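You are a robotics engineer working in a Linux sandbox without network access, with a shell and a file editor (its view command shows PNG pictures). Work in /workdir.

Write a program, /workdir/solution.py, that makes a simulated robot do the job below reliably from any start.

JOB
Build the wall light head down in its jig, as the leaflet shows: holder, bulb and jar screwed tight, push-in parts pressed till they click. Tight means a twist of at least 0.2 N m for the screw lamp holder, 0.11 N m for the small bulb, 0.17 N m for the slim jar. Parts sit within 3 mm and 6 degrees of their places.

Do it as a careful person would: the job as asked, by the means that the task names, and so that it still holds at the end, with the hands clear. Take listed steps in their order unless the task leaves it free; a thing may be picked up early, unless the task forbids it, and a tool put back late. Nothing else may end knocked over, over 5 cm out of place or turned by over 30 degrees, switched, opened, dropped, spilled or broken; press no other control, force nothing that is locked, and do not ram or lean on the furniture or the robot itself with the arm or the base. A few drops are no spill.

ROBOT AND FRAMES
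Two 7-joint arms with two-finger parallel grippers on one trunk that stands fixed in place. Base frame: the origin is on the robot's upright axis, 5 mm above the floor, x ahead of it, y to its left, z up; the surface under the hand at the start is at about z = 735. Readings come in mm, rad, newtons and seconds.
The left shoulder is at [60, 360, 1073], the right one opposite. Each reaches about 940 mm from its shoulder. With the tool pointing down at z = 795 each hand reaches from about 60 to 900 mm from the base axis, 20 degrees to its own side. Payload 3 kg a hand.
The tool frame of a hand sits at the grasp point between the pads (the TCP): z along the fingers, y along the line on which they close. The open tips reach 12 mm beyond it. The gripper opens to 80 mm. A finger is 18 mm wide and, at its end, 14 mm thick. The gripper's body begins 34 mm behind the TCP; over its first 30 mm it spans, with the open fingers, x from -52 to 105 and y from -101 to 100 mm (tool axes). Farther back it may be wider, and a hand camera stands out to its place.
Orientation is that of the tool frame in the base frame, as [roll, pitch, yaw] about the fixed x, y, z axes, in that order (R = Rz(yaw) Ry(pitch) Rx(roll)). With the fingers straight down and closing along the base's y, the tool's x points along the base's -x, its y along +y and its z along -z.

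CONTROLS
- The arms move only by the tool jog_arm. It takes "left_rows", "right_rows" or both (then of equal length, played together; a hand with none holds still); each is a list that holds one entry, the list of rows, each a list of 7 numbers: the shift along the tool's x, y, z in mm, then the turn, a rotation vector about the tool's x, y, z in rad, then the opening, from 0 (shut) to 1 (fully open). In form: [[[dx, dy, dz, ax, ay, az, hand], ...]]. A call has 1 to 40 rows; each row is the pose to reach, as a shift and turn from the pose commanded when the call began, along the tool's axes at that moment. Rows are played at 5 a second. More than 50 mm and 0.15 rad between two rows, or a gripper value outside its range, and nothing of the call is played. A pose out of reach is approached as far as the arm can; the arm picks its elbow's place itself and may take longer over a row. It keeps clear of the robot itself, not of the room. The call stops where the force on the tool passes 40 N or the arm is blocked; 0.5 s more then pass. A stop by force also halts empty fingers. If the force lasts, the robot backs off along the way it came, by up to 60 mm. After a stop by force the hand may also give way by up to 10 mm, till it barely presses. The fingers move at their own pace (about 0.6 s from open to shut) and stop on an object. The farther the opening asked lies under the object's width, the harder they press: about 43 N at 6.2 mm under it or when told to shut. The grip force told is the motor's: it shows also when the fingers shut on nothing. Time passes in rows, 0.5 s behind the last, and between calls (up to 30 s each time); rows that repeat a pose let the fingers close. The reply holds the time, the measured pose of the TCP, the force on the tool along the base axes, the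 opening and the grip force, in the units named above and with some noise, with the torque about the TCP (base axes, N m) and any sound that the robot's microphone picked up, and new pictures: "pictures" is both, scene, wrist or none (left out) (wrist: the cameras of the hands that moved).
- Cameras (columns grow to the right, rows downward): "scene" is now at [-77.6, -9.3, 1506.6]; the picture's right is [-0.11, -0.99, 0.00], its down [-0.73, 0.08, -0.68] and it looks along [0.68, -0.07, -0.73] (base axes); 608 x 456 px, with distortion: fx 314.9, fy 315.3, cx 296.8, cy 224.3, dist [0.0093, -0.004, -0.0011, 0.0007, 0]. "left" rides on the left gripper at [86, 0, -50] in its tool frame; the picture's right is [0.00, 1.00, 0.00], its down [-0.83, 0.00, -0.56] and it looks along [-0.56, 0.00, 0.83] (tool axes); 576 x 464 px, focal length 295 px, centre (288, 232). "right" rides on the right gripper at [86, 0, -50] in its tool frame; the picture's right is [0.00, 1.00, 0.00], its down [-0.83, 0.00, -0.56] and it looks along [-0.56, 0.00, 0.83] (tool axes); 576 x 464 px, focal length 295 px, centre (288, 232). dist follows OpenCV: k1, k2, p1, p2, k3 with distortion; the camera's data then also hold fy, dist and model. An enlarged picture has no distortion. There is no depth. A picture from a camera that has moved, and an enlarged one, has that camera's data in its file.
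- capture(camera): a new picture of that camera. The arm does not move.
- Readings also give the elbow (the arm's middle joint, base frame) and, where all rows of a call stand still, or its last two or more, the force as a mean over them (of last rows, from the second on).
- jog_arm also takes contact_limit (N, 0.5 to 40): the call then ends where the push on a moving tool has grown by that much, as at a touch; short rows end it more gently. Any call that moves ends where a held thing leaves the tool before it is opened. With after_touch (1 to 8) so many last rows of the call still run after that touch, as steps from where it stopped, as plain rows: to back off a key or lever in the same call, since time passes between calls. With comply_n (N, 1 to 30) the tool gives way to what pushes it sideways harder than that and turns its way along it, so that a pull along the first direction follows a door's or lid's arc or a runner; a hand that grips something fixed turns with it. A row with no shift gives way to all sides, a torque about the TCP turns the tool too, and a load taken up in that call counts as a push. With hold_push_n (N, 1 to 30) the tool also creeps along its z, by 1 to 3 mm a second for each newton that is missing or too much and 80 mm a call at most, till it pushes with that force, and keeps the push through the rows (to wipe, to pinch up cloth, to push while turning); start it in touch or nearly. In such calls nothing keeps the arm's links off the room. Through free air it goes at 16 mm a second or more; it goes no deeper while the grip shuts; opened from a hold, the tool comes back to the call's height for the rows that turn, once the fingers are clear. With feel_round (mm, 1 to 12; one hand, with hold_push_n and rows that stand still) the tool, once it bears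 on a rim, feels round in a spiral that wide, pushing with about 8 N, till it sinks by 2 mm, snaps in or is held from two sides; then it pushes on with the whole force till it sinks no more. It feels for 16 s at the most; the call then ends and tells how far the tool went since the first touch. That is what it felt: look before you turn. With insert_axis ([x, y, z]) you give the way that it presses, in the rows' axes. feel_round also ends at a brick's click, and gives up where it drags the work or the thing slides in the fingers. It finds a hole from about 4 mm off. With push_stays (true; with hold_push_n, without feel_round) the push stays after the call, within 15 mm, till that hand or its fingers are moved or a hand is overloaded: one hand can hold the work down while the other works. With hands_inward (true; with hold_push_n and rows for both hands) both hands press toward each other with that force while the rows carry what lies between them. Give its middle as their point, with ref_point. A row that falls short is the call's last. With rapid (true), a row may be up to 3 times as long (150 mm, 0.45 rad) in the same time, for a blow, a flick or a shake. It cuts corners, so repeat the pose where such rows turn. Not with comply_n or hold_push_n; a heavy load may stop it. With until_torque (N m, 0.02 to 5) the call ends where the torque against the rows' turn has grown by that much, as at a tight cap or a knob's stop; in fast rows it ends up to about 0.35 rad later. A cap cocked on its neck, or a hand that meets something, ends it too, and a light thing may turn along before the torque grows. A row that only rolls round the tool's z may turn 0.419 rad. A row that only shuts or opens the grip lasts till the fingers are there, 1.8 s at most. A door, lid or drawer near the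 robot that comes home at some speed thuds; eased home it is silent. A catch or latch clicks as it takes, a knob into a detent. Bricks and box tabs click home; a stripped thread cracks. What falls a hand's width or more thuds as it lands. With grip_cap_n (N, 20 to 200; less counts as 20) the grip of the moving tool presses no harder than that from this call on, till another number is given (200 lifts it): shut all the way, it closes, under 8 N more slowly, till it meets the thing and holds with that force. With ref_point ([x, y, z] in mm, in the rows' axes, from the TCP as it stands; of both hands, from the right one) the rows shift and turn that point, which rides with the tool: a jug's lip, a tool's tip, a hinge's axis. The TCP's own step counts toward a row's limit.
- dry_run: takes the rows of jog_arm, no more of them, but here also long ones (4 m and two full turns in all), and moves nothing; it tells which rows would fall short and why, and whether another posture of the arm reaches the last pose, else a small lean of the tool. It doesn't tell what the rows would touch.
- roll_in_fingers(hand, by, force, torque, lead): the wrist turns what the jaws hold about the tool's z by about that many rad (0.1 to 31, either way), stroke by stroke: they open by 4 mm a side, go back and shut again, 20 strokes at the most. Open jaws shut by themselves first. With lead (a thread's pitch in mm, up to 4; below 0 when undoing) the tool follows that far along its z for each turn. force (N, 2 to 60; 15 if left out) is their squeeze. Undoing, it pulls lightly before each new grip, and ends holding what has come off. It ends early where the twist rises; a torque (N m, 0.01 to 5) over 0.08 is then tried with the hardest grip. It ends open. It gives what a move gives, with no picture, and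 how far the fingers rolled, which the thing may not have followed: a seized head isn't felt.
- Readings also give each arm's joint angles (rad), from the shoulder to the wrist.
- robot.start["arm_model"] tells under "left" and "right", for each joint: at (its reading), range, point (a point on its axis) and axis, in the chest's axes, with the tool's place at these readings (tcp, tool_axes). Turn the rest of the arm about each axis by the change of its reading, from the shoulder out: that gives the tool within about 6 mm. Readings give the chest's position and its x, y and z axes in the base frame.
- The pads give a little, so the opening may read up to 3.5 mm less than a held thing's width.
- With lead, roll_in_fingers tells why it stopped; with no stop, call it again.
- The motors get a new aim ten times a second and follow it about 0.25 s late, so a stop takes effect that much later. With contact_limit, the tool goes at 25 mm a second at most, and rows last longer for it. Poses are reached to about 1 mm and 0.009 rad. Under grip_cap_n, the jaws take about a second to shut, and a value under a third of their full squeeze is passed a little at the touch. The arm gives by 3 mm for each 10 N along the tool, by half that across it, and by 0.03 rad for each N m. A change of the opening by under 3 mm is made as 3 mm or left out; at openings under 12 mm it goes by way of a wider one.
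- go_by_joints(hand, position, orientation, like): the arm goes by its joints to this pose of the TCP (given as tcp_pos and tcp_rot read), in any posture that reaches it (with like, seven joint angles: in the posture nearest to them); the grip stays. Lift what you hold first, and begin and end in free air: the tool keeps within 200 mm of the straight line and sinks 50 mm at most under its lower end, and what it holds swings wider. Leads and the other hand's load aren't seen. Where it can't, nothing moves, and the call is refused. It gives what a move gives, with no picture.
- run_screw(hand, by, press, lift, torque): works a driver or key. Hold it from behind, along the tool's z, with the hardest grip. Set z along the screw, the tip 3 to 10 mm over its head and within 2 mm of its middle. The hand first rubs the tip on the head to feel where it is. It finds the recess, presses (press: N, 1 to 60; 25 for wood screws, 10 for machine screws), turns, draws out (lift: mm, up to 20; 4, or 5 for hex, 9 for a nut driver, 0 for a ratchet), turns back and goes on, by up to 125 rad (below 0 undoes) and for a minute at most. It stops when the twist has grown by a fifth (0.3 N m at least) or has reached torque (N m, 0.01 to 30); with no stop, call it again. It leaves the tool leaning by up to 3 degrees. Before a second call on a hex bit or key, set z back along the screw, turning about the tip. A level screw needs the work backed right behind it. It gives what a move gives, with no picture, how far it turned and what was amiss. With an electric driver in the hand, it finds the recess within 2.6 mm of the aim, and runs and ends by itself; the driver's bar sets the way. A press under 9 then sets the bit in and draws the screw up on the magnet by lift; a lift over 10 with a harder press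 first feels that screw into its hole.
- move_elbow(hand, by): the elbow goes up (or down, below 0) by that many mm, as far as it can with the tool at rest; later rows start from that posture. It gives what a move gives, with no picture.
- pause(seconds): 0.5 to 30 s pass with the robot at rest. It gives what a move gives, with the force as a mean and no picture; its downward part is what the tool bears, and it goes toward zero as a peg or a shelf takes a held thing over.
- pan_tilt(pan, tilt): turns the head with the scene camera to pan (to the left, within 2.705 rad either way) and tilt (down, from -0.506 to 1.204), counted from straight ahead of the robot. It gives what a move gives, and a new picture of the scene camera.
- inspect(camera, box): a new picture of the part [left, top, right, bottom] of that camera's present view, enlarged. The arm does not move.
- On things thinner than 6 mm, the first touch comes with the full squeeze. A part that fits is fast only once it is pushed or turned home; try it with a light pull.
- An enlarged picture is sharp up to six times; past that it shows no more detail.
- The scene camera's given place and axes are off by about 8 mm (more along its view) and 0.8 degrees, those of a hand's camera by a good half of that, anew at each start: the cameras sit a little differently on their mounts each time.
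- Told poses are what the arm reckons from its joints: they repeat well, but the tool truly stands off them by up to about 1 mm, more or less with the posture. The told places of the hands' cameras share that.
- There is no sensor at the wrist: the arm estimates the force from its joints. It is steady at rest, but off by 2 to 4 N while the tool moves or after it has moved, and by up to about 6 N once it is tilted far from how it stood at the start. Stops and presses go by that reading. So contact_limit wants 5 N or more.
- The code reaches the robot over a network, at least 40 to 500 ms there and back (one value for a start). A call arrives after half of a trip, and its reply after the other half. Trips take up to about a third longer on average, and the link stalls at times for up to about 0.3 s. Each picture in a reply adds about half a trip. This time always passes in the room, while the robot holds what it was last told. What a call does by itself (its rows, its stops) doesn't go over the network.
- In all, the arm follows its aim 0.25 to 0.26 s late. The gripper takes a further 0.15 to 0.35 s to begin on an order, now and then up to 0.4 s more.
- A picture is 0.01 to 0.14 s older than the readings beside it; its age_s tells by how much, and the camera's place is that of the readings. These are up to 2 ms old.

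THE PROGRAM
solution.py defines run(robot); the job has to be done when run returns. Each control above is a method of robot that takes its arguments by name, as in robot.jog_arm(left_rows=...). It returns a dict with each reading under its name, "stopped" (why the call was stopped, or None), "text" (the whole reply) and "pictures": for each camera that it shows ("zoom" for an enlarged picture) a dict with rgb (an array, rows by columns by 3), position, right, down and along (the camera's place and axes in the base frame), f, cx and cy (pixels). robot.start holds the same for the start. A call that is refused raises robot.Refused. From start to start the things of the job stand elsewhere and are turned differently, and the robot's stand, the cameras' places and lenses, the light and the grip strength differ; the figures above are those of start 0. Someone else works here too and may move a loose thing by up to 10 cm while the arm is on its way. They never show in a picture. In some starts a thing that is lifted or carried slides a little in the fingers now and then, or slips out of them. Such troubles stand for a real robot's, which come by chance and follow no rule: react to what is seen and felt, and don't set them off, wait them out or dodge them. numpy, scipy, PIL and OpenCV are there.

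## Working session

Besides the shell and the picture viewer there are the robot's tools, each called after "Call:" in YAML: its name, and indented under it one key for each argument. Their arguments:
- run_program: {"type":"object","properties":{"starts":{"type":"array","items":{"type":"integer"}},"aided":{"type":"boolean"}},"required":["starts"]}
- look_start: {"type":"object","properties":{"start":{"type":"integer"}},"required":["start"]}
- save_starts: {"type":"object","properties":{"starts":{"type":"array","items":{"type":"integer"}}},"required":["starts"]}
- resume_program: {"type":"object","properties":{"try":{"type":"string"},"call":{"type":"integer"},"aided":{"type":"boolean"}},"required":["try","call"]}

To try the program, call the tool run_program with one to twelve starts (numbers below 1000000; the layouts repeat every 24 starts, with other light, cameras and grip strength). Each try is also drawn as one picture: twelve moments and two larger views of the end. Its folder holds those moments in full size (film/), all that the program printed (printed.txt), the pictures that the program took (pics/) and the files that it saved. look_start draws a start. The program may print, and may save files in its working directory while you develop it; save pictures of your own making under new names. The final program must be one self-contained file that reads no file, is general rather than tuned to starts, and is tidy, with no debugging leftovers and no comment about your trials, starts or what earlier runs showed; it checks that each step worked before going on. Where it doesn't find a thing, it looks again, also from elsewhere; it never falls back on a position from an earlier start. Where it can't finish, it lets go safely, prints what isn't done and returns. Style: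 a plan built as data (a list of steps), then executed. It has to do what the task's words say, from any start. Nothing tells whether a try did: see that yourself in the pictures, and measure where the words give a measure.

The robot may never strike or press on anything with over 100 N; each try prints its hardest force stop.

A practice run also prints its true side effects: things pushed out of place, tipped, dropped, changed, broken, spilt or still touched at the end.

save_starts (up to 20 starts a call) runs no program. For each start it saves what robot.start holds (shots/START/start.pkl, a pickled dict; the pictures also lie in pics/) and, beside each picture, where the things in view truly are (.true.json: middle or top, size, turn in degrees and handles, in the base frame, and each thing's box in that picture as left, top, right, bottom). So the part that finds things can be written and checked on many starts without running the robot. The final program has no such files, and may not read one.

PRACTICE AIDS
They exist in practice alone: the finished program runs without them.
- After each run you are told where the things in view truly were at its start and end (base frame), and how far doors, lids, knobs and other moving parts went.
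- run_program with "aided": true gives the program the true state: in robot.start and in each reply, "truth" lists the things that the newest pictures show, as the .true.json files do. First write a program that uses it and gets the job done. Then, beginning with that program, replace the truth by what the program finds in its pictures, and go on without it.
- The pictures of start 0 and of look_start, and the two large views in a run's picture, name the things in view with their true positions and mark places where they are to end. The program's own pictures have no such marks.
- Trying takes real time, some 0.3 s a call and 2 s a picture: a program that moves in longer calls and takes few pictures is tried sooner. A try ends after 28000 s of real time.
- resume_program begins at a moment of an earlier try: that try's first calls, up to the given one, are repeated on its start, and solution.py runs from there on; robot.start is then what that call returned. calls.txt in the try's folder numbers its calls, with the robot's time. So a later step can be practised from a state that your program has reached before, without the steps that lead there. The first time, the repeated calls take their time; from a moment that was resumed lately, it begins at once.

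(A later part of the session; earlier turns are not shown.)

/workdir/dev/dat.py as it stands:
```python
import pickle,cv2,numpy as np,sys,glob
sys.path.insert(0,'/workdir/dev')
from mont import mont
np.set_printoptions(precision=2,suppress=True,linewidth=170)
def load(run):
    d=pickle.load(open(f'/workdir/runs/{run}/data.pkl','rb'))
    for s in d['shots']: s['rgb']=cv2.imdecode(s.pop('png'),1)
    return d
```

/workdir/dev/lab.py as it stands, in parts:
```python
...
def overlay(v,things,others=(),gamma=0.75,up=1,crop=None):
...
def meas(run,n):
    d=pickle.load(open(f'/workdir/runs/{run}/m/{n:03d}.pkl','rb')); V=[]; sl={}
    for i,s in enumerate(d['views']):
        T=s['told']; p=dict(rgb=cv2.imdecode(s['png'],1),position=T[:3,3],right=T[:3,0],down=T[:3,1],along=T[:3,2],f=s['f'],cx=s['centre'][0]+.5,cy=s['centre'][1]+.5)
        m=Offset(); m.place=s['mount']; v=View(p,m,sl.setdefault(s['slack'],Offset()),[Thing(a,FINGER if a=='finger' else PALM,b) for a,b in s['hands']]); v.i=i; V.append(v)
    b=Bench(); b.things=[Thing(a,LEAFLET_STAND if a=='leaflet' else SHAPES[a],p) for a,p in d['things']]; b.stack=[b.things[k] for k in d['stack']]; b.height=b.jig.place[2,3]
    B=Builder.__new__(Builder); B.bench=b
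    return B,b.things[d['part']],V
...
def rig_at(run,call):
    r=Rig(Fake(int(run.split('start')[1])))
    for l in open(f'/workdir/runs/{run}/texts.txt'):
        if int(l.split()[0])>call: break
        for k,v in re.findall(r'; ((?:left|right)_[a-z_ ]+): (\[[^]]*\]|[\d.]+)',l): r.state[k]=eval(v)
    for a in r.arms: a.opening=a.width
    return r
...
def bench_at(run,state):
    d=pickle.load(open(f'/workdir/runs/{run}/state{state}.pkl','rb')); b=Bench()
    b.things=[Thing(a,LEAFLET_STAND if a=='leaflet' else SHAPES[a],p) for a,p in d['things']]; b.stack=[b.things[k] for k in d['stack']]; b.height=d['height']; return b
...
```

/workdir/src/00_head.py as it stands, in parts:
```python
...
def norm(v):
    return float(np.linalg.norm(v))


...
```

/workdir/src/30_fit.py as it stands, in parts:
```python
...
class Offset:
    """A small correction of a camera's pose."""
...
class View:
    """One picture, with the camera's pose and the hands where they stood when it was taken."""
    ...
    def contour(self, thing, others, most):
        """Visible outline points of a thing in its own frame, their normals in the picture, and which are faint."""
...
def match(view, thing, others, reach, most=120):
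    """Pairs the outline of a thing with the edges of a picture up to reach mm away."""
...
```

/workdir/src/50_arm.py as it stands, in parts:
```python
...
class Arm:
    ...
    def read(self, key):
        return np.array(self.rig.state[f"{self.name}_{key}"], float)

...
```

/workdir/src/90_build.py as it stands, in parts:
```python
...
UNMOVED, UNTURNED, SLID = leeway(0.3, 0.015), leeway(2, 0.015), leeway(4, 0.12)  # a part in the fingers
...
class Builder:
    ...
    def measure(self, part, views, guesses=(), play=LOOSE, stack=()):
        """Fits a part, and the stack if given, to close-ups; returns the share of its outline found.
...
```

```bash
cd /workdir; ./tr 028 | cut -c1-900; grep -v ' res \| watch \|probe ->\| pick -> ' runs/028_start110/log.txt | cut -c1-190 | head -130
```

```text
start105 look lay_down | 9conn press_home | 11grom lay_down | 13pin lay_down, press_home | 14bulb lay_down, WOULD MEET | 16coll press_home
start106 look lay_down x2 | 8conn WOULD MEET | 9conn press_home | 12plat probe x3 | 13pin take:fingers did not close on pin as they should, probe x2, press_home | 16coll press_home
start108 5hold take:fingers did not close on holder as they should | 7pipe probe x2 | 9conn press_home | 11grom study:there is no free way for left hand | 13pin press_home | 16coll press_home
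start109 look lay_down | 9conn press_home | 12plat probe x2 | 13pin press_home | 16coll press_home
start110 look lay_down | 0hood probe x481, insert:hood did not find its seat x10, F40 x2, lay_down x3, advance:no hand can get at hood, F52
start112 look lay_down | 7pipe insert:pipe slipped out of right hand | 9conn press_home | 10cove probe x2 | 13pin press_home | 16coll press_home
start114 9conn press_home | 11grom lay_down, probe x2 | 13pin press_home | 15jar pick_up:jar slipped out of right hand | 16coll press_home
start117 look lay_down | 9conn press_home | 12plat probe x2 | 13pin press_home | 14bulb LEANT x2, take:fingers did not close on bulb as they should | 16coll press_home
   0 look_about
  12  find jig 0.71 <551.1 -94.1 754.3|0.1 -0.1 -42.5>
  89  ELBOW right [ -11.2 -356.  1392.1] [ 0.4 -0.4  0.4  2.8 -0.4  0.4  1.1] None
  89  # move_elbow right {'hand': 'right', 'by': 100}  {'right hand out of reach, approached as far as the arm can': 'row 1'} F [ 2.7  3.4 -1. ] w 80.10
 130  find leaflet 0.42 <858.3 -87.1 752.3|0.1 28.7 -0.1>
 130  find hood 0.63 <691.3 266.1 755.4|0.0 0.1 129.7>
 130  find left board 0.50 <690.7 264.0 755.4|0.0 0.0 -93.9>
 130  find pipe 0.63 <797.4 -370.7 746.2|0.1 0.4 -94.9>
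 130  find plate 0.49 <556.8 -479.6 755.9|0.0 0.1 -91.6>
 130  find right board 0.61 <557.1 -480.2 755.4|0.0 0.0 -91.4>
 130  find disc 0.77 <657.6 122.6 756.2|-0.4 0.6 178.8>
 130  find disc 0.76 <783.2 80.0 751.8|0.8 7.4 8.7>
 130  find plate 0.59 <556.9 -479.8 755.4|0.0 0.1 -91.5>
 130  find collar 0.73 <556.4 -303.3 755.5|-0.2 0.1 -174.9>
 130  find cover 0.74 <523.6 -412.5 755.1|-0.0 -0.3 103.2>
 130  find lid 0.72 <566.8 303.0 754.3|2.7 -2.1 -178.6>
 130  find sleeve 0.72 <519.6 221.5 755.6|0.0 0.3 23.1>
 130  find bulb 0.67 <448.0 142.6 770.5|82.7 35.3 23.1>
 130  find holder 0.48 <491.0 302.5 755.7|-0.4 0.1 2.3>
 130  find spacer 0.61 <571.2 227.1 755.4|0.2 0.2 -16.8>
 130  find connector 0.66 <475.7 -527.3 757.4|-0.9 89.1 88.8>
 130  find connector 0.60 <426.0 -360.2 762.4|89.0 6.1 -114.4>
 130  find grommet 0.70 <424.5 -237.7 764.1|-85.3 -27.9 18.1>
 130  find pin 0.62 <467.0 -552.3 754.7|-26.9 83.0 -70.7>
 130  find jar 0.48 <686.9 -475.0 755.2|-0.4 0.6 5.3>
 130 mounts <0.2 -6.0 7.5|0.3 -0.1 -0.2> <-2.7 0.1 -5.2|-0.3 0.2 0.6>
 130 tidy_up
 130  is_safe hood hood
 130  is_safe disc disc
 130  is_safe disc disc
 130  is_safe spacer spacer
 130  is_safe disc disc
 130  is_safe disc disc
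 130  is_safe lid lid
 130  is_safe holder holder
 130  is_safe sleeve sleeve
 130  is_safe pipe pipe
 130  is_safe connector connector
 130  is_safe connector connector
 130  is_safe connector connector
 130  is_safe connector connector
 130  is_safe cover cover
 130  is_safe grommet grommet
 130  make_safe grommet
 130   locate grommet <function Builder.make_safe.<locals>.<lambda> at 0x7f558e59b100>
 130    study grommet
 141     m001 grommet 3 share 0.84 moved [1.  0.8 0.6] 0.3deg
 141   is_safe grommet grommet
 141   pick_up (3.59 left <424.9 -235.0 770.6|-0.1 -0.0 108.2> (G(w11 t-90 z-2) 25.00 <0.0 0.0 0.0|0.0 0.0 0.0>)) grommet
 141    take left grommet G(w11 t-90 z-2) 25.00 <0.0 0.0 0.0|0.0 0.0 0.0>
 149     m002 grommet 1 share 0.89 moved [-0.9  0.8  0.5] 0.3deg
 153     grip left 0 -> 9.60 36.40
 154  make_safe grommet
 154   put_away grommet left
 154    put_down -> (3.60 left <568.1 151.9 770.4|0.2 0.1 89.9> None)
 154    lay_down (3.60 left <568.1 151.9 770.4|0.2 0.1 89.9> None)
 158      # jog_arm left {'contact_limit': 6} touch  F [-1.2 -0.4  0.7] w 9.60
 158     let_go left 10 [ 0.1 -0.2 50. ]
 159      grip left 21 -> 21.60 0.00
 160  is_safe plate plate
 160  is_safe pin pin
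 160  is_safe bulb bulb
 160  is_safe jar jar
 160  is_safe collar collar
 160 ===== step 0 hood t=215 cpu=233
 160 carry_out hood
 160  advance hood 2
 160   locate hood <function Builder.advance.<locals>.<lambda> at 0x7f558e7b5f80>
 160    study hood
 172     m003 hood 3 share 0.89 moved [-0.3 -0.7  0.5] 0.0deg
 172   pick_up (0.04 left <691.5 265.4 891.6|0.0 0.1 131.1> (G(w9.8 t-0 z136) 23.80 <0.0 0.0 0.0|0.0 0.0 0.0>)) hood
 172    take left hood G(w9.8 t-0 z136) 23.80 <0.0 0.0 0.0|0.0 0.0 0.0>
 176     m004 hood 1 share 0.90 moved [-0.2 -0.  -0. ] 0.3deg
 179     grip left 0 -> 9.40 37.10
 180  advance hood 2
 180   insert (0.03 left <546.1 -94.1 900.4|0.1 0.2 92.8> 0.00) hood
 186    line_up hood left (0 0 47)
 190     m005 hood 4 share 0.78 moved [-0.4  0.2  0.1] 0.4deg
 190     m006 hood 4 share 0.78 moved [-0.4  0.2  0.1] 0.4deg
 190     m007 hood 4 share 0.78 moved [-0.4  0.3  0.1] 0.4deg
 195     m008 hood 4 share 0.82 moved [ 0.4 -0.3  0.6] 0.1deg
 195     m009 hood 4 share 0.82 moved [ 0.4 -0.3  0.6] 0.1deg
 195     m010 hood 4 share 0.81 moved [ 0.3 -0.3  0.6] 0.1deg
 195    lower hood left 0.00
 198      # jog_arm left {'contact_limit': 7} touch  F [ 0.5 -0.9  1.3] w 9.40
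 198     probed <0.7 0.0 6.6|0.1 0.1 0.2>
 199      # jog_arm left {'contact_limit': 9} touch  F [ 0.9 -0.4  1. ] w 9.40
 199     probed <0.5 -1.0 7.0|-0.3 -0.2 0.2>
 201      # jog_arm left {'contact_limit': 7} touch  F [ 0.6 -0.9  1.2] w 9.40
 201     probed <1.6 0.9 6.4|0.2 -0.0 -0.3>
 202      # jog_arm left {'contact_limit': 9} touch  F [ 0.9 -0.3  1.1] w 9.40
 202     probed <1.6 0.8 6.4|0.3 0.0 -0.0>
 204      # jog_arm left {'contact_limit': 7} touch  F [ 1.3 -1.1  0.7] w 9.40
 204     probed <1.9 0.5 6.6|-0.2 -0.3 0.0>
 205      # jog_arm left {'contact_limit': 9} touch  F [ 0.4 -0.7  0.9] w 9.40
 205     probed <1.1 0.4 6.7|-0.3 -0.1 0.0>
 208      # jog_arm left {'contact_limit': 7} touch  F [0.9 0.3 0.2] w 9.40
 208     probed <-0.6 1.3 7.3|0.1 0.2 -0.0>
 209      # jog_arm left {'contact_limit': 9} touch  F [1.  0.2 0.5] w 9.40
 209     probed <-0.4 1.5 7.3|0.0 0.0 0.0>
 214      # jog_arm left {'contact_limit': 7} touch  F [ 0.4 -0.5  0.3] w 9.40
 214     probed <-0.8 0.6 7.5|0.1 -0.0 0.0>
 215      # jog_arm left {'contact_limit': 9} touch  F [ 0.6 -0.3  0.3] w 9.40
 215     probed <-0.8 0.2 7.4|0.0 0.0 0.0>
 220      # jog_arm left {'contact_limit': 7} touch  F [-0.6 -1.1  1.2] w 9.40
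 220     probed <0.7 -0.7 6.6|0.0 -0.0 0.0>
 221      # jog_arm left {'contact_limit': 9} touch  F [-0.2 -0.7  1.7] w 9.40
 221     probed <0.2 -0.8 6.8|-0.1 -0.1 0.1>
 224      # jog_arm left {'contact_limit': 7} touch  F [ 0.  -0.8  0.6] w 9.40
 224     probed <1.7 -0.7 6.2|0.1 -0.3 0.0>
 225      # jog_arm left {'contact_limit': 9} touch  F [-0.1  0.   1.6] w 9.40
 225     probed <0.8 -1.4 6.3|-0.0 0.1 0.0>
 229      # jog_arm left {'contact_limit': 7} touch  F [-0.1 -0.3  0.4] w 9.40
 229     probed <0.6 0.3 6.5|-0.0 -0.0 -4.9>
 230      # jog_arm left {'contact_limit': 9} touch  F [0. 0. 1.] w 9.40
 230     probed <0.8 -0.1 6.5|-0.1 -0.0 -5.2>
 233      # jog_arm left {'contact_limit': 7} touch  F [0.7 0.2 0.4] w 9.40
 233     probed <-0.5 -0.8 7.0|-0.1 0.1 5.0>
 234      # jog_arm left {'contact_limit': 9} touch  F [0.2 1.3 1. ] w 9.40
 234     probed <-0.0 -0.7 6.8|-0.1 0.1 5.1>
 239      # jog_arm left {'contact_limit': 7} touch  F [-0.6  1.   1.4] w 9.40
 239     probed <0.6 0.3 6.6|0.1 0.1 -10.2>
 240      # jog_arm left {'contact_limit': 9} touch  F [-0.2 -0.1  1.5] w 9.40
 240     probed <0.7 0.2 6.6|-0.0 -0.0 -10.2>
 244      # jog_arm left {'contact_limit': 7} touch  F [0.5 0.4 1.5] w 9.40
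 244     probed <0.9 0.5 6.6|0.1 -0.1 10.0>
 245      # jog_arm left {'contact_limit': 9} touch  F [0.3 0.  1.4] w 9.40
 245     probed <0.5 -0.5 6.5|-0.3 0.2 10.0>
 250      # jog_arm left {'contact_limit': 7} touch  F [0.4 0.9 2. ] w 9.40
 250     probed <0.6 -0.3 6.8|-0.2 -0.2 -15.1>
```

View /workdir/runs/028_start110/film.png

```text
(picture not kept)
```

```bash
cd /workdir && grep -E ' m[0-9]+ |TROUBLE|STOP|lay_down|grip ' runs/028_start110/log.txt | cut -c1-170 | sed -n '10,200p' | awk '!(/ m[0-9]+ /&&$1==p){print} {p=$1}'; python3 -c "
import cv2,numpy as np
ims=[cv2.imread(f'runs/028_start110/m/{k:03d}.jpg') for k in (7,10,13)]
w=max(i.shape[1] for i in ims)
im=np.vstack([cv2.copyMakeBorder(i,0,0,0,w-i.shape[1],0) for i in ims]); s=1600/im.shape[1]
cv2.imwrite('v/a.png',cv2.resize(im,None,fx=s,fy=s,interpolation=cv2.INTER_AREA))"
```

```text
 190     m006 hood 4 share 0.78 moved [-0.4  0.2  0.1] 0.4deg
 195     m008 hood 4 share 0.82 moved [ 0.4 -0.3  0.6] 0.1deg
 314    TROUBLE insert the hood did not find its seat
 323     m011 hood 4 share 0.78 moved [ 1.1 -0.1 -0.2] 1.4deg
 328     m014 hood 4 share 0.77 moved [-0.4 -0.1 -0.4] 0.0deg
 340      # jog_arm left {'contact_limit': 7} STOP stopped in row 3 (left hand): the force on the tool passed its limit at 40 N (the readings are from after the stop); th
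 452    TROUBLE insert the hood did not find its seat
 462     m017 hood 4 share 0.82 moved [-0.  -0.6  0.6] 0.2deg
 467     m020 hood 4 share 0.85 moved [0.1 0.2 0.2] 0.0deg
 588    TROUBLE insert the hood did not find its seat
 596     m023 hood 4 share 0.73 moved [0.1 0.4 0.4] 0.1deg
 601     m026 hood 4 share 0.74 moved [ 0.  -0.3 -0.1] 0.0deg
 694      # jog_arm left {'contact_limit': 7} STOP stopped in row 3 (left hand): the force on the tool passed its limit at 40 N (the readings are from after the stop); th
 720    TROUBLE insert the hood did not find its seat
 720   lay_down (200 left <691.9 265.0 890.8|-0.6 -0.5 130.7> None)
 725     grip left 19.80 -> 19.20 0.00
 746     m029 hood 3 share 0.71 moved [ -1.4  -1.1 -66.1] 179.8deg
 746   TROUBLE advance no hand can get at the hood
 753      # jog_arm left {} STOP stopped in row 5 (left hand): the force on the tool passed its limit at 52 N (the readings are from after the stop); the commanded pose i
 762     m030 hood 3 share 0.28 moved [-0.2 -0.5 -0.1] 0.1deg
 817     m031 hood 3 share 0.71 moved [-0.   0.4  0.1] 0.2deg
 820     m032 hood 1 share 0.87 moved [ 0.4 -0.2  0.1] 0.0deg
 823     grip left 0 -> 9.40 36.90
 833     m033 hood 4 share 0.79 moved [ 0.2  0.2 -0.1] 0.1deg
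 838     m036 hood 4 share 0.81 moved [-0.2  0.5  0.6] 0.0deg
 958    TROUBLE insert the hood did not find its seat
 967     m039 hood 4 share 0.81 moved [-0.7  0.8 -0.1] 1.4deg
 972     m042 hood 4 share 0.82 moved [ 0.  -0.2 -0.2] 0.1deg
1093    TROUBLE insert the hood did not find its seat
1104     m045 hood 4 share 0.69 moved [ 1.2 -1.7  0.2] 1.5deg
1109     m048 hood 4 share 0.70 moved [0.2 0.3 0.5] 0.1deg
1231    TROUBLE insert the hood did not find its seat
1231   lay_down (200 left <727.9 223.3 900.2|11.8 12.7 83.5> None)
1236     grip left 19.80 -> 19.20 0.00
1252     m051 hood 3 share 0.12 moved [-2.5 -8.5 -2.7] 0.3deg
1306     m052 hood 3 share 0.61 moved [ 0.1  0.3 -0.3] 0.2deg
1311     m053 hood 1 share 0.82 moved [-0.1 -0.1  0.3] 0.1deg
1314     grip left 0 -> 9.60 37.00
1324     m054 hood 4 share 0.77 moved [-0.3 -0.2 -0. ] 0.0deg
1329     m057 hood 4 share 0.76 moved [ 0.2  0.  -0.2] 0.0deg
1456    TROUBLE insert the hood did not find its seat
1465     m060 hood 4 share 0.74 moved [ 0.  -0.4  0.9] 0.6deg
1470     m063 hood 4 share 0.74 moved [ 0.2 -0.2 -0.1] 0.0deg
1590    TROUBLE insert the hood did not find its seat
1598     m066 hood 4 share 0.72 moved [-1.2  0.7  0.4] 0.5deg
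1603     m069 hood 4 share 0.81 moved [-0.2 -0.8  0.2] 0.7deg
1718    TROUBLE insert the hood did not find its seat
1718  lay_down (200 left <706.0 198.8 901.4|19.5 3.0 85.0> None)
1723    grip left 19.80 -> 19.50 0.00
```

View /workdir/v/a.png

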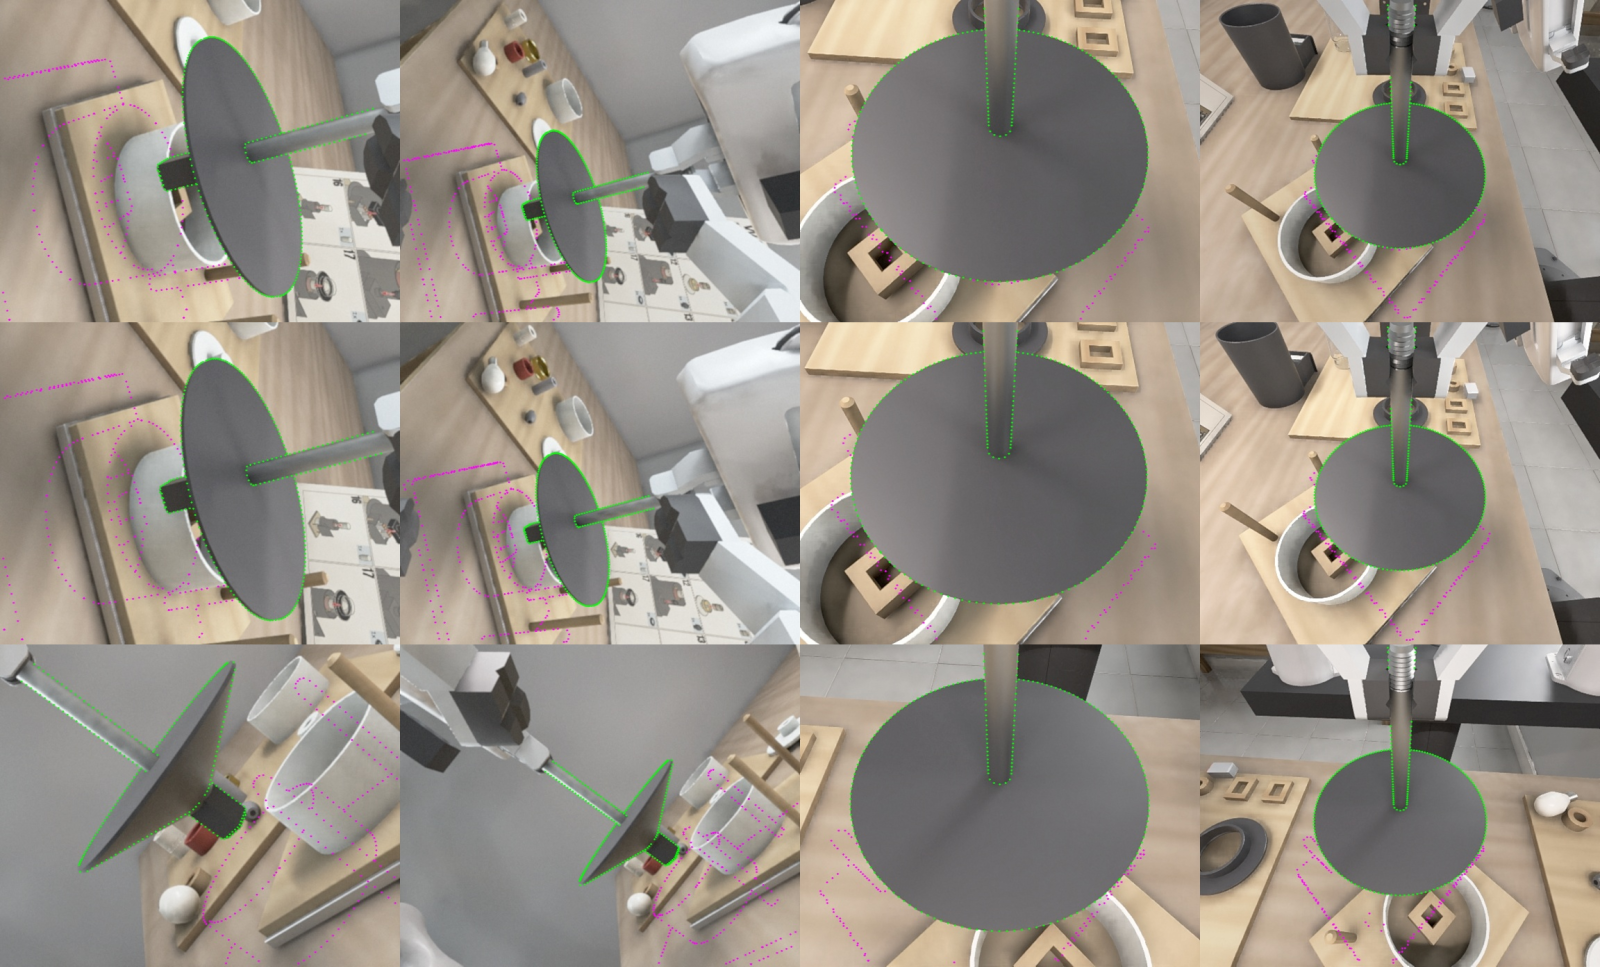

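```bash
cd /workdir && cat > /tmp/x.py <<'E'
exec(open('/workdir/dev/lab.py').read())
rn='028_start110'; b=bench_at(rn,0); st=pickle.load(open(f'runs/{rn}/state0.pkl','rb'))
ims=[]
for k in range(100,190):
    f=f'runs/{rn}/pics/{k:03d}_zoom.json'
    if not os.path.exists(f): continue
    j=json.load(open(f)); j['rgb']=cv2.imread(f[:-4]+'png')[...,::-1]; r=rig_at(rn,k); a=int(np.argmin([norm(a.eye-j['position']) for a in r.arms])); m=Offset(); m.place=st['mounts'][a]
    v=View(j,m,Offset(),[]); v.i=k
    if len(v.contour(b.jig,[],200)[0])>40: ims.append(cv2.resize(overlay(v,[b.jig]),(384,309)))
print(len(ims)); ims=ims[-8:]
h=cv2.imread(f'runs/{rn}/m/029.jpg'); h=cv2.resize(h,(1536,h.shape[0]*1536//h.shape[1]))
cv2.imwrite('v/a.png',np.vstack([np.hstack(ims[:4]),np.hstack(ims[4:]),h]))
E
python3 /tmp/x.py; ./rd 028_start110 left 130-190 | cut -c1-160; grep -h "no longer where\|look_round" runs/02*/log.txt | awk '{$1="";print}' | sort | uniq -c
```

```text
15
132 142.5 [503.5 424.7 1059.5] [-3.142 -0.197 -3.138] F [-0.1 -0.9 0.4] w 80.1 
134 149.5 [503.6 424.7 1059.5] [-3.142 -0.197 -3.138] F [-1.0 -0.3 0.2] w 80.1 
137 153.6 [503.5 425.0 1059.3] [-3.142 -0.197 -3.138] F [-0.4 0.1 1.3] w 80.1 
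140 157.6 [503.6 424.9 1059.3] [-3.142 -0.197 -3.138] F [0.1 -0.1 1.7] w 80.1 
143 173.0 [503.8 425.1 1059.1] [-3.142 -0.199 -3.138] F [0.5 0.0 1.8] w 80.1 
144 174.9 [503.6 425.1 1059.4] [-3.142 -0.197 -3.138] F [0.0 -0.3 1.9] w 80.1 
146 177.8 [479.8 227.9 993.5] [3.06 -0.136 2.77] F [0.0 -0.3 0.6] w 45.0 
147 179.9 [446.5 -45.9 890.0] [3.068 -0.068 2.23] F [-0.3 -0.6 1.3] w 45.0 
148 182.8 [424.8 -235.5 811.0] [3.141 0.004 1.894] F [-0.1 0.2 1.6] w 45.0 
150 184.9 [423.3 -234.0 797.2] [-3.14 -0.007 1.885] F [0.4 0.1 1.3] w 25.0 
151 185.9 [424.4 -234.2 796.5] [-3.14 -0.007 1.885] F [0.1 0.1 1.1] w 25.0 
152 188.0 [423.8 -234.3 771.0] [-3.14 -0.007 1.885] F [0.4 -0.2 0.8] w 25.0 
153 189.9 [423.7 -234.3 771.2] [-3.14 -0.007 1.885] F [0.5 -0.3 0.8] w 9.6 
154 191.7 [423.7 -234.4 811.8] [-3.138 -0.007 1.885] F [0.9 1.2 0.3] w 9.6 
156 208.3 [567.0 151.8 793.8] [-3.138 0.0 1.573] F [1.0 -0.5 -0.5] w 9.6 
157 209.2 [569.0 151.9 795.8] [3.136 0.0 1.564] F [0.4 -0.3 -0.1] w 9.6 
158 211.7 [568.7 151.8 771.2] [3.136 0.0 1.564] F [-1.2 -0.4 0.7] w 9.6 
159 213.2 [567.8 152.1 771.4] [-3.138 0.0 1.564] F [-0.7 -0.2 0.7] w 21.6 
160 215.0 [568.6 152.2 821.2] [-3.138 0.0 1.565] F [-0.6 0.4 -0.5] w 21.6 
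162 218.1 [596.0 278.2 867.3] [3.131 0.016 2.787] F [0.4 -0.3 0.6] w 79.8 
163 219.2 [598.9 291.9 867.3] [3.14 0.024 2.917] F [0.0 0.3 0.8] w 79.8 
166 222.4 [679.5 180.1 890.5] [2.407 0.132 -2.74] F [0.3 -0.8 1.3] w 79.8 
167 223.6 [681.0 178.4 890.7] [2.4 0.145 -2.735] F [0.6 -0.8 1.0] w 79.8 
170 228.8 [715.8 331.6 915.3] [-2.511 -0.173 2.391] F [1.7 0.0 0.3] w 79.8 
171 231.1 [722.2 359.5 891.3] [-2.398 0.143 2.285] F [0.9 0.8 -0.5] w 79.8 
174 240.8 [707.6 315.8 929.3] [-2.763 -0.018 2.283] F [0.9 -0.4 0.7] w 44.7 
175 243.1 [691.4 265.0 932.2] [-3.142 -0.002 2.288] F [1.5 -0.1 1.1] w 44.7 
177 245.1 [691.7 265.0 918.0] [-3.142 -0.002 2.288] F [1.5 0.3 0.8] w 23.7 
178 247.3 [691.5 265.3 891.4] [-3.136 -0.009 2.288] F [0.6 0.4 0.6] w 23.7 
179 249.0 [691.5 265.2 891.4] [-3.136 -0.007 2.288] F [0.6 0.2 0.5] w 9.4 
180 250.8 [691.0 265.2 931.5] [-3.136 -0.007 2.288] F [0.9 0.5 -1.1] w 9.4 
182 253.3 [629.8 113.9 949.8] [3.142 -0.005 2.014] F [1.0 -0.5 -0.1] w 9.4 
183 255.8 [550.0 -84.7 962.0] [3.138 -0.002 1.635] F [0.3 0.4 -0.5] w 9.4 
184 257.0 [546.3 -94.4 956.5] [-3.136 -0.003 1.618] F [-0.5 0.4 -0.9] w 9.4 
186 260.8 [546.4 -94.5 956.6] [-3.136 -0.003 1.618] F [-0.8 -0.7 -1.3] w 9.4 
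      1  TROUBLE take the collar is no longer where it was
      2  TROUBLE take the connector is no longer where it was
      1  TROUBLE take the disc is no longer where it was
      1  TROUBLE take the lid is no longer where it was
      1  TROUBLE take the sleeve is no longer where it was
      6  look_round bulb bulb
      4  look_round collar collar
      7  look_round connector connector
      6  look_round cover cover
      2  look_round disc disc
      3  look_round grommet grommet
      4  look_round hood hood
      6  look_round jar jar
      2  look_round lid lid
      5  look_round pin pin
      3  look_round pipe pipe
      3  look_round plate plate
      1  look_round sleeve sleeve
```

View /workdir/v/a.png

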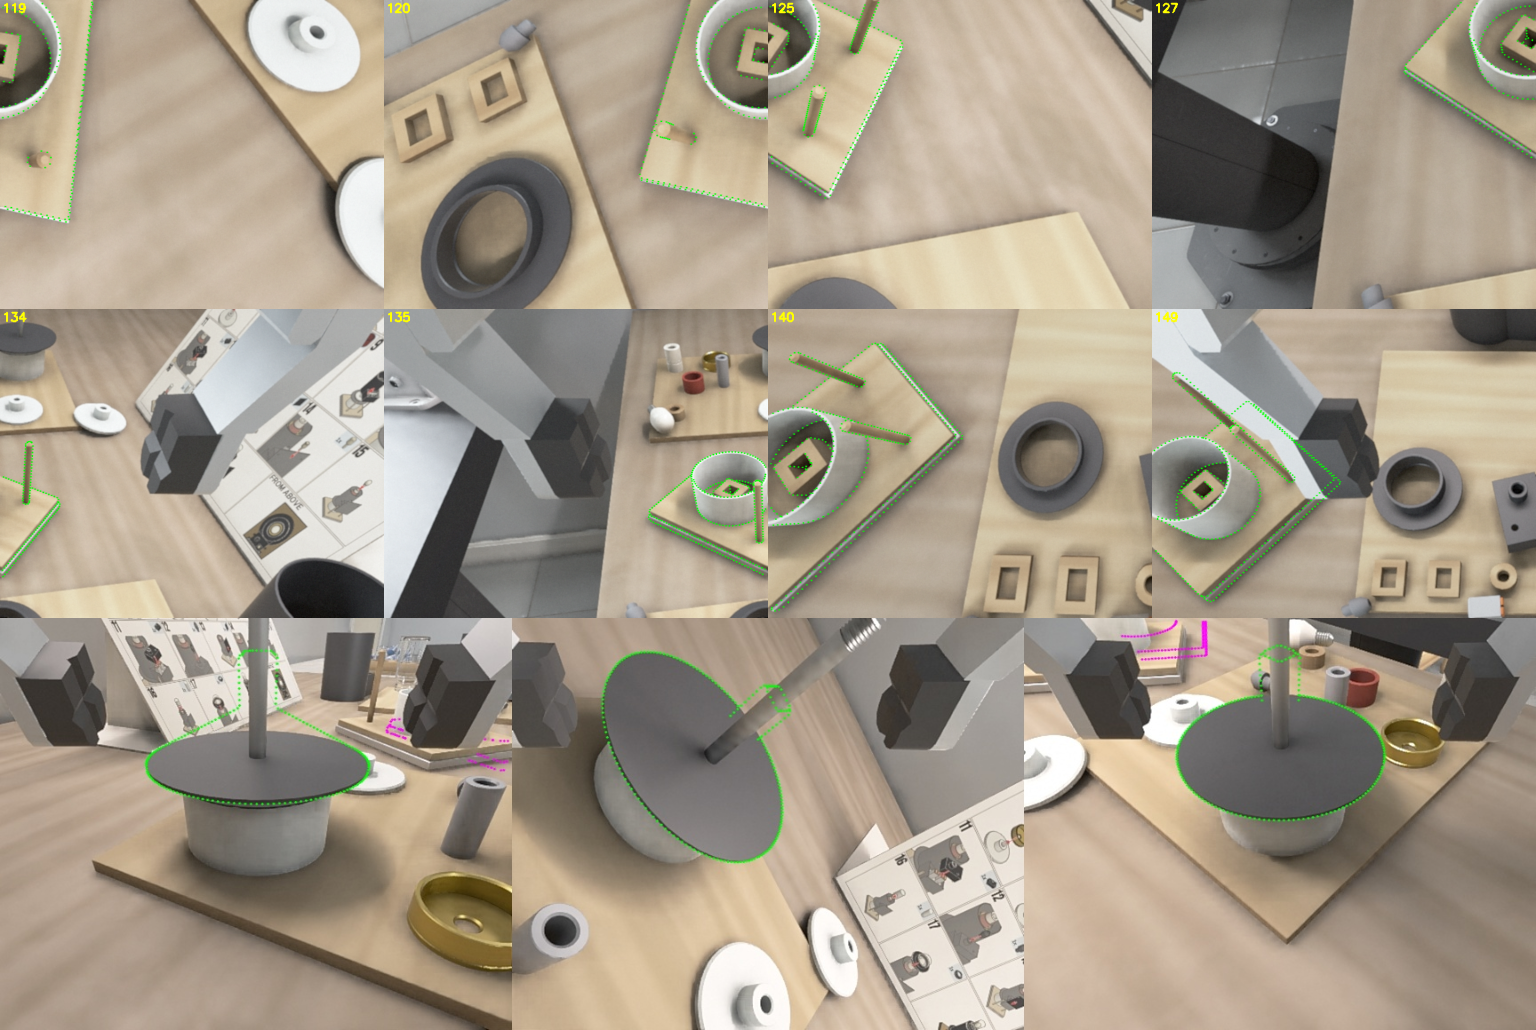

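```bash
cd /workdir && cat src/35_search.py; sed -n '120,200p' dev/hook.py
```

```text
# ---------------------------------------------------------------- searching pictures for a shape

BEARINGS = 8
LARGE = 230.0  # a thing of this radius shows only in part in each overview


def ramp(value, zero, one):
    return np.clip((value - zero) / (one - zero), 0, 1)


def square(size):
    return np.ones((int(size) | 1,) * 2, np.uint8)


def widened(edges, size):
    """The strongest edge round each spot, in a picture shrunk by size."""
    return cv2.blur(cv2.dilate(cv2.blur(edges, (3, 3)), square(1.5 * size)), (size + 1, size + 1))[::size, ::size]


class Clues:
    """How well each spot of an overview suits each colour and each direction of edge."""

    def __init__(self, view):
        self.view = view
        red, green, blue = cv2.split(np.log(cv2.GaussianBlur(view.rgb.astype(np.float32), (0, 0), 1.3) + 8))
        tones = cv2.merge([green, red - green, green - blue])[::2, ::2]
        warm = tones[(tones[..., 1] > 0.04) & (tones[..., 2] > 0.08)]
        light, redness, yellowness = cv2.split(tones - np.median(warm[::7] if len(warm) else tones[0], axis=0))
        self.warmth = redness + yellowness
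        plain = ramp(self.warmth, -0.09, -0.19)
        colours = {WHITE: ramp(self.warmth, -0.05, -0.15) * ramp(light, -0.7, -0.2), STEEL: plain,
                   GREY: plain * ramp(light, 0.55, 0.3),
                   BLACK: np.maximum(plain * ramp(light, 0.25, 0), ramp(light, -1, -1.4)),
                   RED: ramp(redness - yellowness, 0.25, 0.45), BRASS: ramp(yellowness - redness, 0.14, 0.24),
                   ORANGE: ramp(np.minimum(redness, yellowness), 0.08, 0.2)}
        colours[WOOD] = colours[GLASS] = 1 - np.max(list(colours.values()), axis=0)
        self.colours = np.array([255 * colours[key] for key in sorted(colours)], np.uint8)
        slopes = [cv2.Sobel(tone, -1, 1, 0) + 1j * cv2.Sobel(tone, -1, 0, 1)
                  for tone in (1.6 * green, 5 * cv2.GaussianBlur(red - blue, (0, 0), 1.5))]
        squared = sum(slope ** 2 for slope in slopes)
        power = np.abs(squared) + 1e-9
        strength = power ** 2 / (power ** 2 + max(14 * np.median(power[::4, ::4]), 0.02) ** 2)
        edges = [np.uint8(255 * strength * ramp(np.real(squared * np.exp(-2j * PI * k / BEARINGS)) / power, 0.65, 0.88))
                 for k in range(BEARINGS)]
        self.edges = {level: np.array([widened(layer, 2 ** level) for layer in edges]) for level in range(1, 6)}
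        self.table = self.free = self.table_top()

    def table_top(self):
        """The hull of the large patches of wood."""
        wood = cv2.erode(np.uint8(self.colours[WOOD, ::4, ::4] > 200), square(3))
        patches = cv2.findContours(wood, cv2.RETR_EXTERNAL, cv2.CHAIN_APPROX_SIMPLE)[0]
        large = [patch for patch in patches if cv2.contourArea(patch) > 0.02 * wood.size]
        top = np.zeros_like(wood)
        if large:
            cv2.fillConvexPoly(top, cv2.convexHull(np.vstack(large)), 1)
        return cv2.dilate(top, square(3))[None]

    def uncovered(self, things, height):
        """Where a level plane shows between the things and the hands, in a picture shrunk by 8."""
        grid = np.stack(np.meshgrid(*(np.arange(0, side, 8) for side in self.view.size)), axis=-1)
        return np.uint8(self.view.sees(self.view.on_level(grid.reshape(-1, 2), height), things)).reshape(grid.shape[:2])

    def leave_out(self, things, height):
        """Keeps the search off known things, but not off the platforms, on which parts may lie."""
        shown = (self.uncovered([thing for thing in things if thing.name not in PLATFORMS], height)
                 & self.uncovered([thing for thing in things if thing.name == "jig"], height + PLATFORMS["jig"] + 1))
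        self.free = cv2.erode(shown, square(3), borderValue=0) & self.table

    def mark_glass(self, boards, height):
        """Glass shows as a patch less warm than the table or the board behind it."""
        bare = self.uncovered(boards, height)
        shown = self.free[0] > 0
        board, table = (np.median([0, *self.warmth[::4, ::4][shown & (bare == kind)]]) for kind in (0, 1))
        usual = cv2.resize(np.where(bare, table, board), self.warmth.shape[::-1])
        self.colours[GLASS] = 255 * ramp(cv2.blur(self.warmth, (3, 3)) - usual, -0.015, -0.05)

    def read(self, maps, layers, pixels):
        scale = round(self.view.size[0] / maps.shape[2])
        column = np.clip((pixels[..., 0] / scale + 0.5).astype(int), 0, maps.shape[2] - 1)
        row = np.clip((pixels[..., 1] / scale + 0.5).astype(int), 0, maps.shape[1] - 1)
        return maps[layers, row, column]

    def loose(self, colour, pixels):
        """How far pixels on the table show a colour that no known thing accounts for."""
        return self.read(self.colours, colour, pixels) / 255 * self.read(self.free, 0, pixels)

    def tally(self, shape, place, shifts, tolerance):
        """For each shift of a shape: outline found, outline in sight, colour found, colour in sight."""
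        view = self.view
        local = inv(view.camera) @ place
        outline, tangents, skin, colours = shape.looks(inv(local)[:3, 3])
        shifts = (shifts @ view.camera[:3, :3]).astype(np.float32)[:, None]
        run = view.pixels(apply(local, outline + tangents)) - view.pixels(apply(local, outline))
        bearings = np.round(np.arctan2(run[:, 0], -run[:, 1]) / PI * BEARINGS).astype(int) % BEARINGS
        level = int(np.clip(np.round(np.log2(1.3 * tolerance * view.f / max(local[2, 3], 50))), 1, 5))
        sums = []
        for points, maps, layers in ((outline, self.edges[level], bearings), (skin, self.colours, colours)):
            pixels = view.pixels(apply(local, points).astype(np.float32) + shifts)
            free = self.read(self.free, 0, pixels)
            sums += [(self.read(maps, layers, pixels) * free).mean(axis=1) / 255, free.mean(axis=1)]
        return np.array(sums)

    def overlap(self, thing, others):
        """The area where a thing's colours show within its silhouette, and that of both taken together."""
        view, shape = self.view, thing.shape
        local = inv(view.camera) @ thing.place
        grain = max(apply(local, shape.middle)[2], 50) / view.f
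        corners = view.pixels(apply(local, shape.points[::5]))
        low, high = np.clip([corners.min(axis=0) - 10 / grain, corners.max(axis=0) + 10 / grain], 0, view.size)
        step = max(2, shape.radius / grain / 30)
        grid = np.stack(np.meshgrid(*(np.arange(a, b + 1, step) for a, b in zip(low, high))), axis=-1)
        eye, rays = inv(local)[:3, 3], columns((grid.reshape(-1, 2) - view.centre) / view.f, [1]) @ local[:3, :3]
        depth, colour = shape.hit(eye, rays)
        inside = np.isfinite(depth)
        halo = cv2.dilate(np.uint8(inside).reshape(grid.shape[:2]), square(20 / grain / step)).ravel() > inside
        inside &= self.read(self.table, 0, grid).ravel() > 0
        inside[inside] = view.sees(apply(thing.place, eye + rays[inside] * depth[inside, None]), others)
        within, around = grid.reshape(-1, 2)[inside], grid.reshape(-1, 2)[halo & (shape.colour != WOOD)]
        shown = self.read(self.colours, colour[inside], within) / 255
        areas = np.array([shown.sum(), len(shown) + 0.5 * self.loose(shape.colour, around).sum()])
        return areas * (step * grain) ** 2 + (0, 0.08 * shape.radius ** 2)


def resting(shape, attitude):
    """The pose of a shape that lies on the origin in the given attitude."""
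    middle = apply(attitude, shape.middle)
    return pose((-middle[0], -middle[1], -apply(attitude, shape.points)[:, 2].min()), attitude)


def tumbled(shape):
    """All the attitudes in which a shape may come to rest after a fall."""
    planes, centre = ConvexHull(shape.edges[:, :3]).equations, shape.centre
    heights = -planes @ [*centre, 1]
    downs = []
    for k in heights.argsort():
        normal = planes[k, :3]
        down = np.array([0, -norm(normal[:2]), normal[2]]) if shape.round else normal
        if ((planes @ [*centre + heights[k] * normal, 1]).max() < 0.02 * shape.radius
                and all(down @ other < 0.96 for other in downs)):
            downs.append(down)
    return [turn(swing(down - 1e-6 * Y, -Z)) for down in downs]


def nearest(clues, point, count):
    return sorted(clues, key=lambda clue: clue.view.remoteness(point))[:count]


def sunk(thing, others):
    """How deep a thing would reach into the others."""
    points = apply(thing.place, thing.shape.points[sample(len(thing.shape.points), 400)])
    return -min([other.distance(points, 0) for other in others], default=0)


def stride(shape):
    return max(3.0, shape.radius / 11)


def candidates(clues, shape, attitudes, grounds, cell, others):
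    """The poses in which a shape suits the pictures best, on square cells of ground; no two are alike."""
    step = stride(shape)
    ticks = spread(-cell / 2, cell / 2, step)
    shifts = np.array(list(itertools.product(ticks, ticks, [0])))
    around = grounds[:, None, :3, 3] + shifts * (1 + shape.radius / cell) + min(shape.high - shape.low) / 2 * Z
    shown = sum(clue.loose(shape.colour, clue.view.project(around)) for clue in clues)
    seen = sum(clue.read(clue.free, 0, clue.view.project(around)) for clue in clues)
    places = []
    for attitude in attitudes:
        yaws = [0] if shape.round and abs(attitude[2, 2]) > 0.99 else spread(0, 2 * PI, 1.6 * step / shape.radius)
        places += [turn(yaw * Z) @ resting(shape, attitude) for yaw in yaws]
    found = []
    for ground in grounds[(shown > 0.5 * seen + 0.2).sum(axis=1) > 2]:
        near = nearest(clues, ground[:3, 3], 3 if shape.radius < LARGE else 9)
        for place in ground @ np.array(places):
            outline, outline_seen, colour, colour_seen = sum(clue.tally(shape, place, shifts, 0.7 * step)
                                                             for clue in near)
            merit = outline / (outline_seen + 0.3) * (0.3 + colour / (colour_seen + 0.3))
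            found.append((merit.max(), pose(shifts[merit.argmax()]) @ place))
    best, middle = [], pose(shape.middle)
    for _, place in sorted(found, key=lambda entry: -entry[0])[:400]:
        if (len(best) < 10
                and all(np.greater(gap(place @ middle, other @ middle), (3 * step, 0.5)).any() for other in best)
                and (shape.colour != GLASS or sunk(Thing("guess", shape, shift(z=3) @ place), others) < 2.5)):
            best.append(place)
    return best


def likeliest(clues, name, guesses, others, play):
    """The merit, from 0 to 1, and the pose of the best of the guesses once they are fitted; play is their leeway."""

    def judged(place, reach):
        thing = Thing(name, shape, place)
        near = nearest(clues, thing.middle, 5 if shape.radius < LARGE else 12)
        share, = fit([clue.view for clue in near], [thing], {thing: play}, others, np.geomspace(reach, 1.3, 5), most=70)
        common, whole = sum(clue.overlap(thing, others) for clue in near)
        return share ** 0.6 * (common / whole) ** 1.5 * ramp(sunk(thing, others), 7, 2.5), thing.place

    def best():
        return max(tried, key=lambda entry: entry[0])

    shape = SHAPES[name]
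    tried = [judged(place, 1.3 * stride(shape)) for place in guesses]
    if not tried:
        return 0.0, None
    if name == "leaflet":  # the lines between its pictures look like its edges
        tried += [judged(best()[1] @ shift(y=y), 9) for y in spread(-135, 135, 13)]
    chance, centre, reach = np.random.default_rng(0), shape.centre, 3 + 0.4 * stride(shape)
    tried += [judged(place, reach) for place in twins(Thing(name, shape, best()[1]), upturned=False)]
    for pivot in (None, None, None, centre, shape.middle, None, None, None):
        place = best()[1]
        nudge = chance.normal(size=6) * np.minimum(play, leeway(1.5, 2.5 / shape.radius))
        point, vector = (centre, nudge[3:]) if pivot is None else (pivot, PI * Z)
        tried.append(judged(pose(nudge[:3]) @ turn_about(apply(place, point), vector) @ place, reach))
    return best()
        for arm in self.rig.arms:
            if arm.held: self.hands.park(arm); self.bench.things.remove(arm.held); arm.held = None; arm.grip(80)
    _save(self, i + 1)
Builder.carry_out = _co
_look = Builder.look_about
def _la(self):
    _D['builder'] = self
    if not RESUME:
        _look(self); _pk.dump([(t.name, t.place) for t in self.bench.things], open('found.pkl', 'wb')); note('mounts', *[a.mount.place for a in self.rig.arms]); return
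    d = _D['resume']; self.rig.state.update(_D['now'])
    self.bench.things = [Thing(n, LEAFLET_STAND if n == 'leaflet' else SHAPES[n], p) for n, p in d['things']]
    self.bench.stack = [self.bench.things[k] for k in d['stack']]; self.bench.height = d['height']
    for a, m, o in zip(self.rig.arms, d['mounts'], d['openings']): a.mount.place, a.opening, a.aim = m, o, a.pose
Builder.look_about = _la
_tu = Builder.tidy_up
Builder.tidy_up = lambda self: RESUME or _tu(self)
class _Proxy:
    def __init__(s, r, start): s._r, s.start = r, start
    def __getattr__(s, n): return getattr(s._r, n)
_run = run
def run(robot):
    global RESUME
    _D['start'] = robot.start
    if robot.start['t'] > 5:
        import glob; best = 9
        for f in glob.glob('/workdir/runs/*/state*.pkl'):
            try: n = _pk.load(open(f, 'rb'))['calls'] if f.split('/')[-2].endswith(_os.getcwd().split('_')[-1]) else 0; dt = abs(float(_re.search(rf'^{n} ([\d.]+)', open(_os.path.dirname(f) + '/calls.txt').read(), _re.M)[1]) - robot.start['t'])
            except Exception: continue
            if dt < best: best, RESUME = dt, (f.split('/')[-2], int(f.split('state')[-1][:-4]))
    if RESUME:
        d = _D['resume'] = _pk.load(open(f'/workdir/runs/{RESUME[0]}/state{RESUME[1]}.pkl', 'rb'))
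        _D.update(first=RESUME[1], now=robot.start, start=d['start'], calls=d['calls']); robot = _Proxy(robot, d['start'])
    try: _run(robot)
    except Exception as e: note('CRASH'); print(_tb.format_exc(), file=_D['f'], flush=True); print('CRASH', repr(e)[:100])
    print('step', _D['step'], 't', round(_D['t']), 'cpu', round(_tm.process_time()), 'MB', __import__('resource').getrusage(0).ru_maxrss // 1000)
```

```bash
cd /workdir && cat > dev/j1.py <<'E'
exec(open('/workdir/dev/lab.py').read())
k=int(sys.argv[1]); todo=[]
for f in sorted(glob.glob('runs/02[678]*/log.txt')):
    rn=f.split('/')[1]; on=None; last=0
    for l in open(f):
        if re.match(r' *\d+ +line_up ',l): on='line'
        if re.match(r' *\d+ +is_home ',l): on='home'
        if re.match(r' *\d+ +(lower|advance|TROUBLE|verify) ',l): on=None
        m=re.search(r'(\d+) +m(\d+) (\w+) (\d+) share',l)
        if m and on and m[1]!=last: todo.append((rn,int(m[2]),on)); last=m[1]
R=[]; f0=fit; S=[]
def fit(*a,**kw):
    S[:]=f0(*a,**kw); return list(S)
for rn,m,on in todo[k::2]:
    B,p,V=meas(rn,m); B.measure(p,V,[],UNTURNED,[t for t in B.bench.stack if t is not p])
    R.append((rn,m,p.name,on,max(S[1:])))
pickle.dump(R,open(f'/tmp/h{k}.pkl','wb'))
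E
time (timeout 570 python3 dev/j1.py 0 & timeout 570 python3 dev/j1.py 1; wait); python3 -c "
import pickle,numpy as np
R=pickle.load(open('/tmp/h0.pkl','rb'))+pickle.load(open('/tmp/h1.pkl','rb'))
bad=('028_start110','026_start83')
for b in bad: print(b,np.round(sorted(r[4] for r in R if r[0]==b),2))
for n in dict.fromkeys(r[2] for r in R):
    print(n,[np.percentile([r[4] for r in R if r[2]==n and r[3]==o and r[0] not in bad],[0,10,50]).round(2) for o in ('line','home')])
"
```

```text
028_start110 [0.02 0.02 0.02 0.03 0.04 0.04 0.04 0.04 0.05 0.05 0.05 0.05 0.05 0.05
 0.07 0.07 0.07 0.08 0.09 0.09]
026_start83 [0.08 0.16 0.17 0.19 0.2  0.2  0.2  0.2  0.21 0.21 0.21 0.21 0.21 0.21
 0.21 0.21 0.21 0.21 0.22 0.22 0.22 0.22 0.22 0.23 0.23]
hood [array([0.64, 0.67, 0.73]), array([0.65, 0.68, 0.74])]
disc [array([0.79, 0.84, 0.88]), array([0.84, 0.87, 0.9 ])]
spacer [array([0.85, 0.88, 0.9 ]), array([0.88, 0.89, 0.91])]
lid [array([0.83, 0.85, 0.88]), array([0.84, 0.88, 0.9 ])]
holder [array([0.82, 0.84, 0.86]), array([0.76, 0.82, 0.87])]
sleeve [array([0.8 , 0.83, 0.87]), array([0.78, 0.82, 0.88])]
pipe [array([0.84, 0.87, 0.93]), array([0.85, 0.89, 0.93])]
connector [array([0.71, 0.77, 0.84]), array([0.71, 0.78, 0.83])]
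cover [array([0.73, 0.78, 0.84]), array([0.79, 0.82, 0.86])]
grommet [array([0.77, 0.8 , 0.83]), array([0.77, 0.79, 0.83])]
plate [array([0.79, 0.82, 0.88]), array([0.82, 0.84, 0.9 ])]
pin [array([0.73, 0.77, 0.84]), array([0.74, 0.77, 0.82])]
bulb [array([0.86, 0.89, 0.91]), array([0.83, 0.86, 0.88])]
jar [array([0.72, 0.78, 0.85]), array([0.76, 0.81, 0.85])]
collar [array([0.73, 0.81, 0.87]), array([0.79, 0.85, 0.89])]
real	5m13.651s
user	10m17.369s
sys	0m1.037s
```

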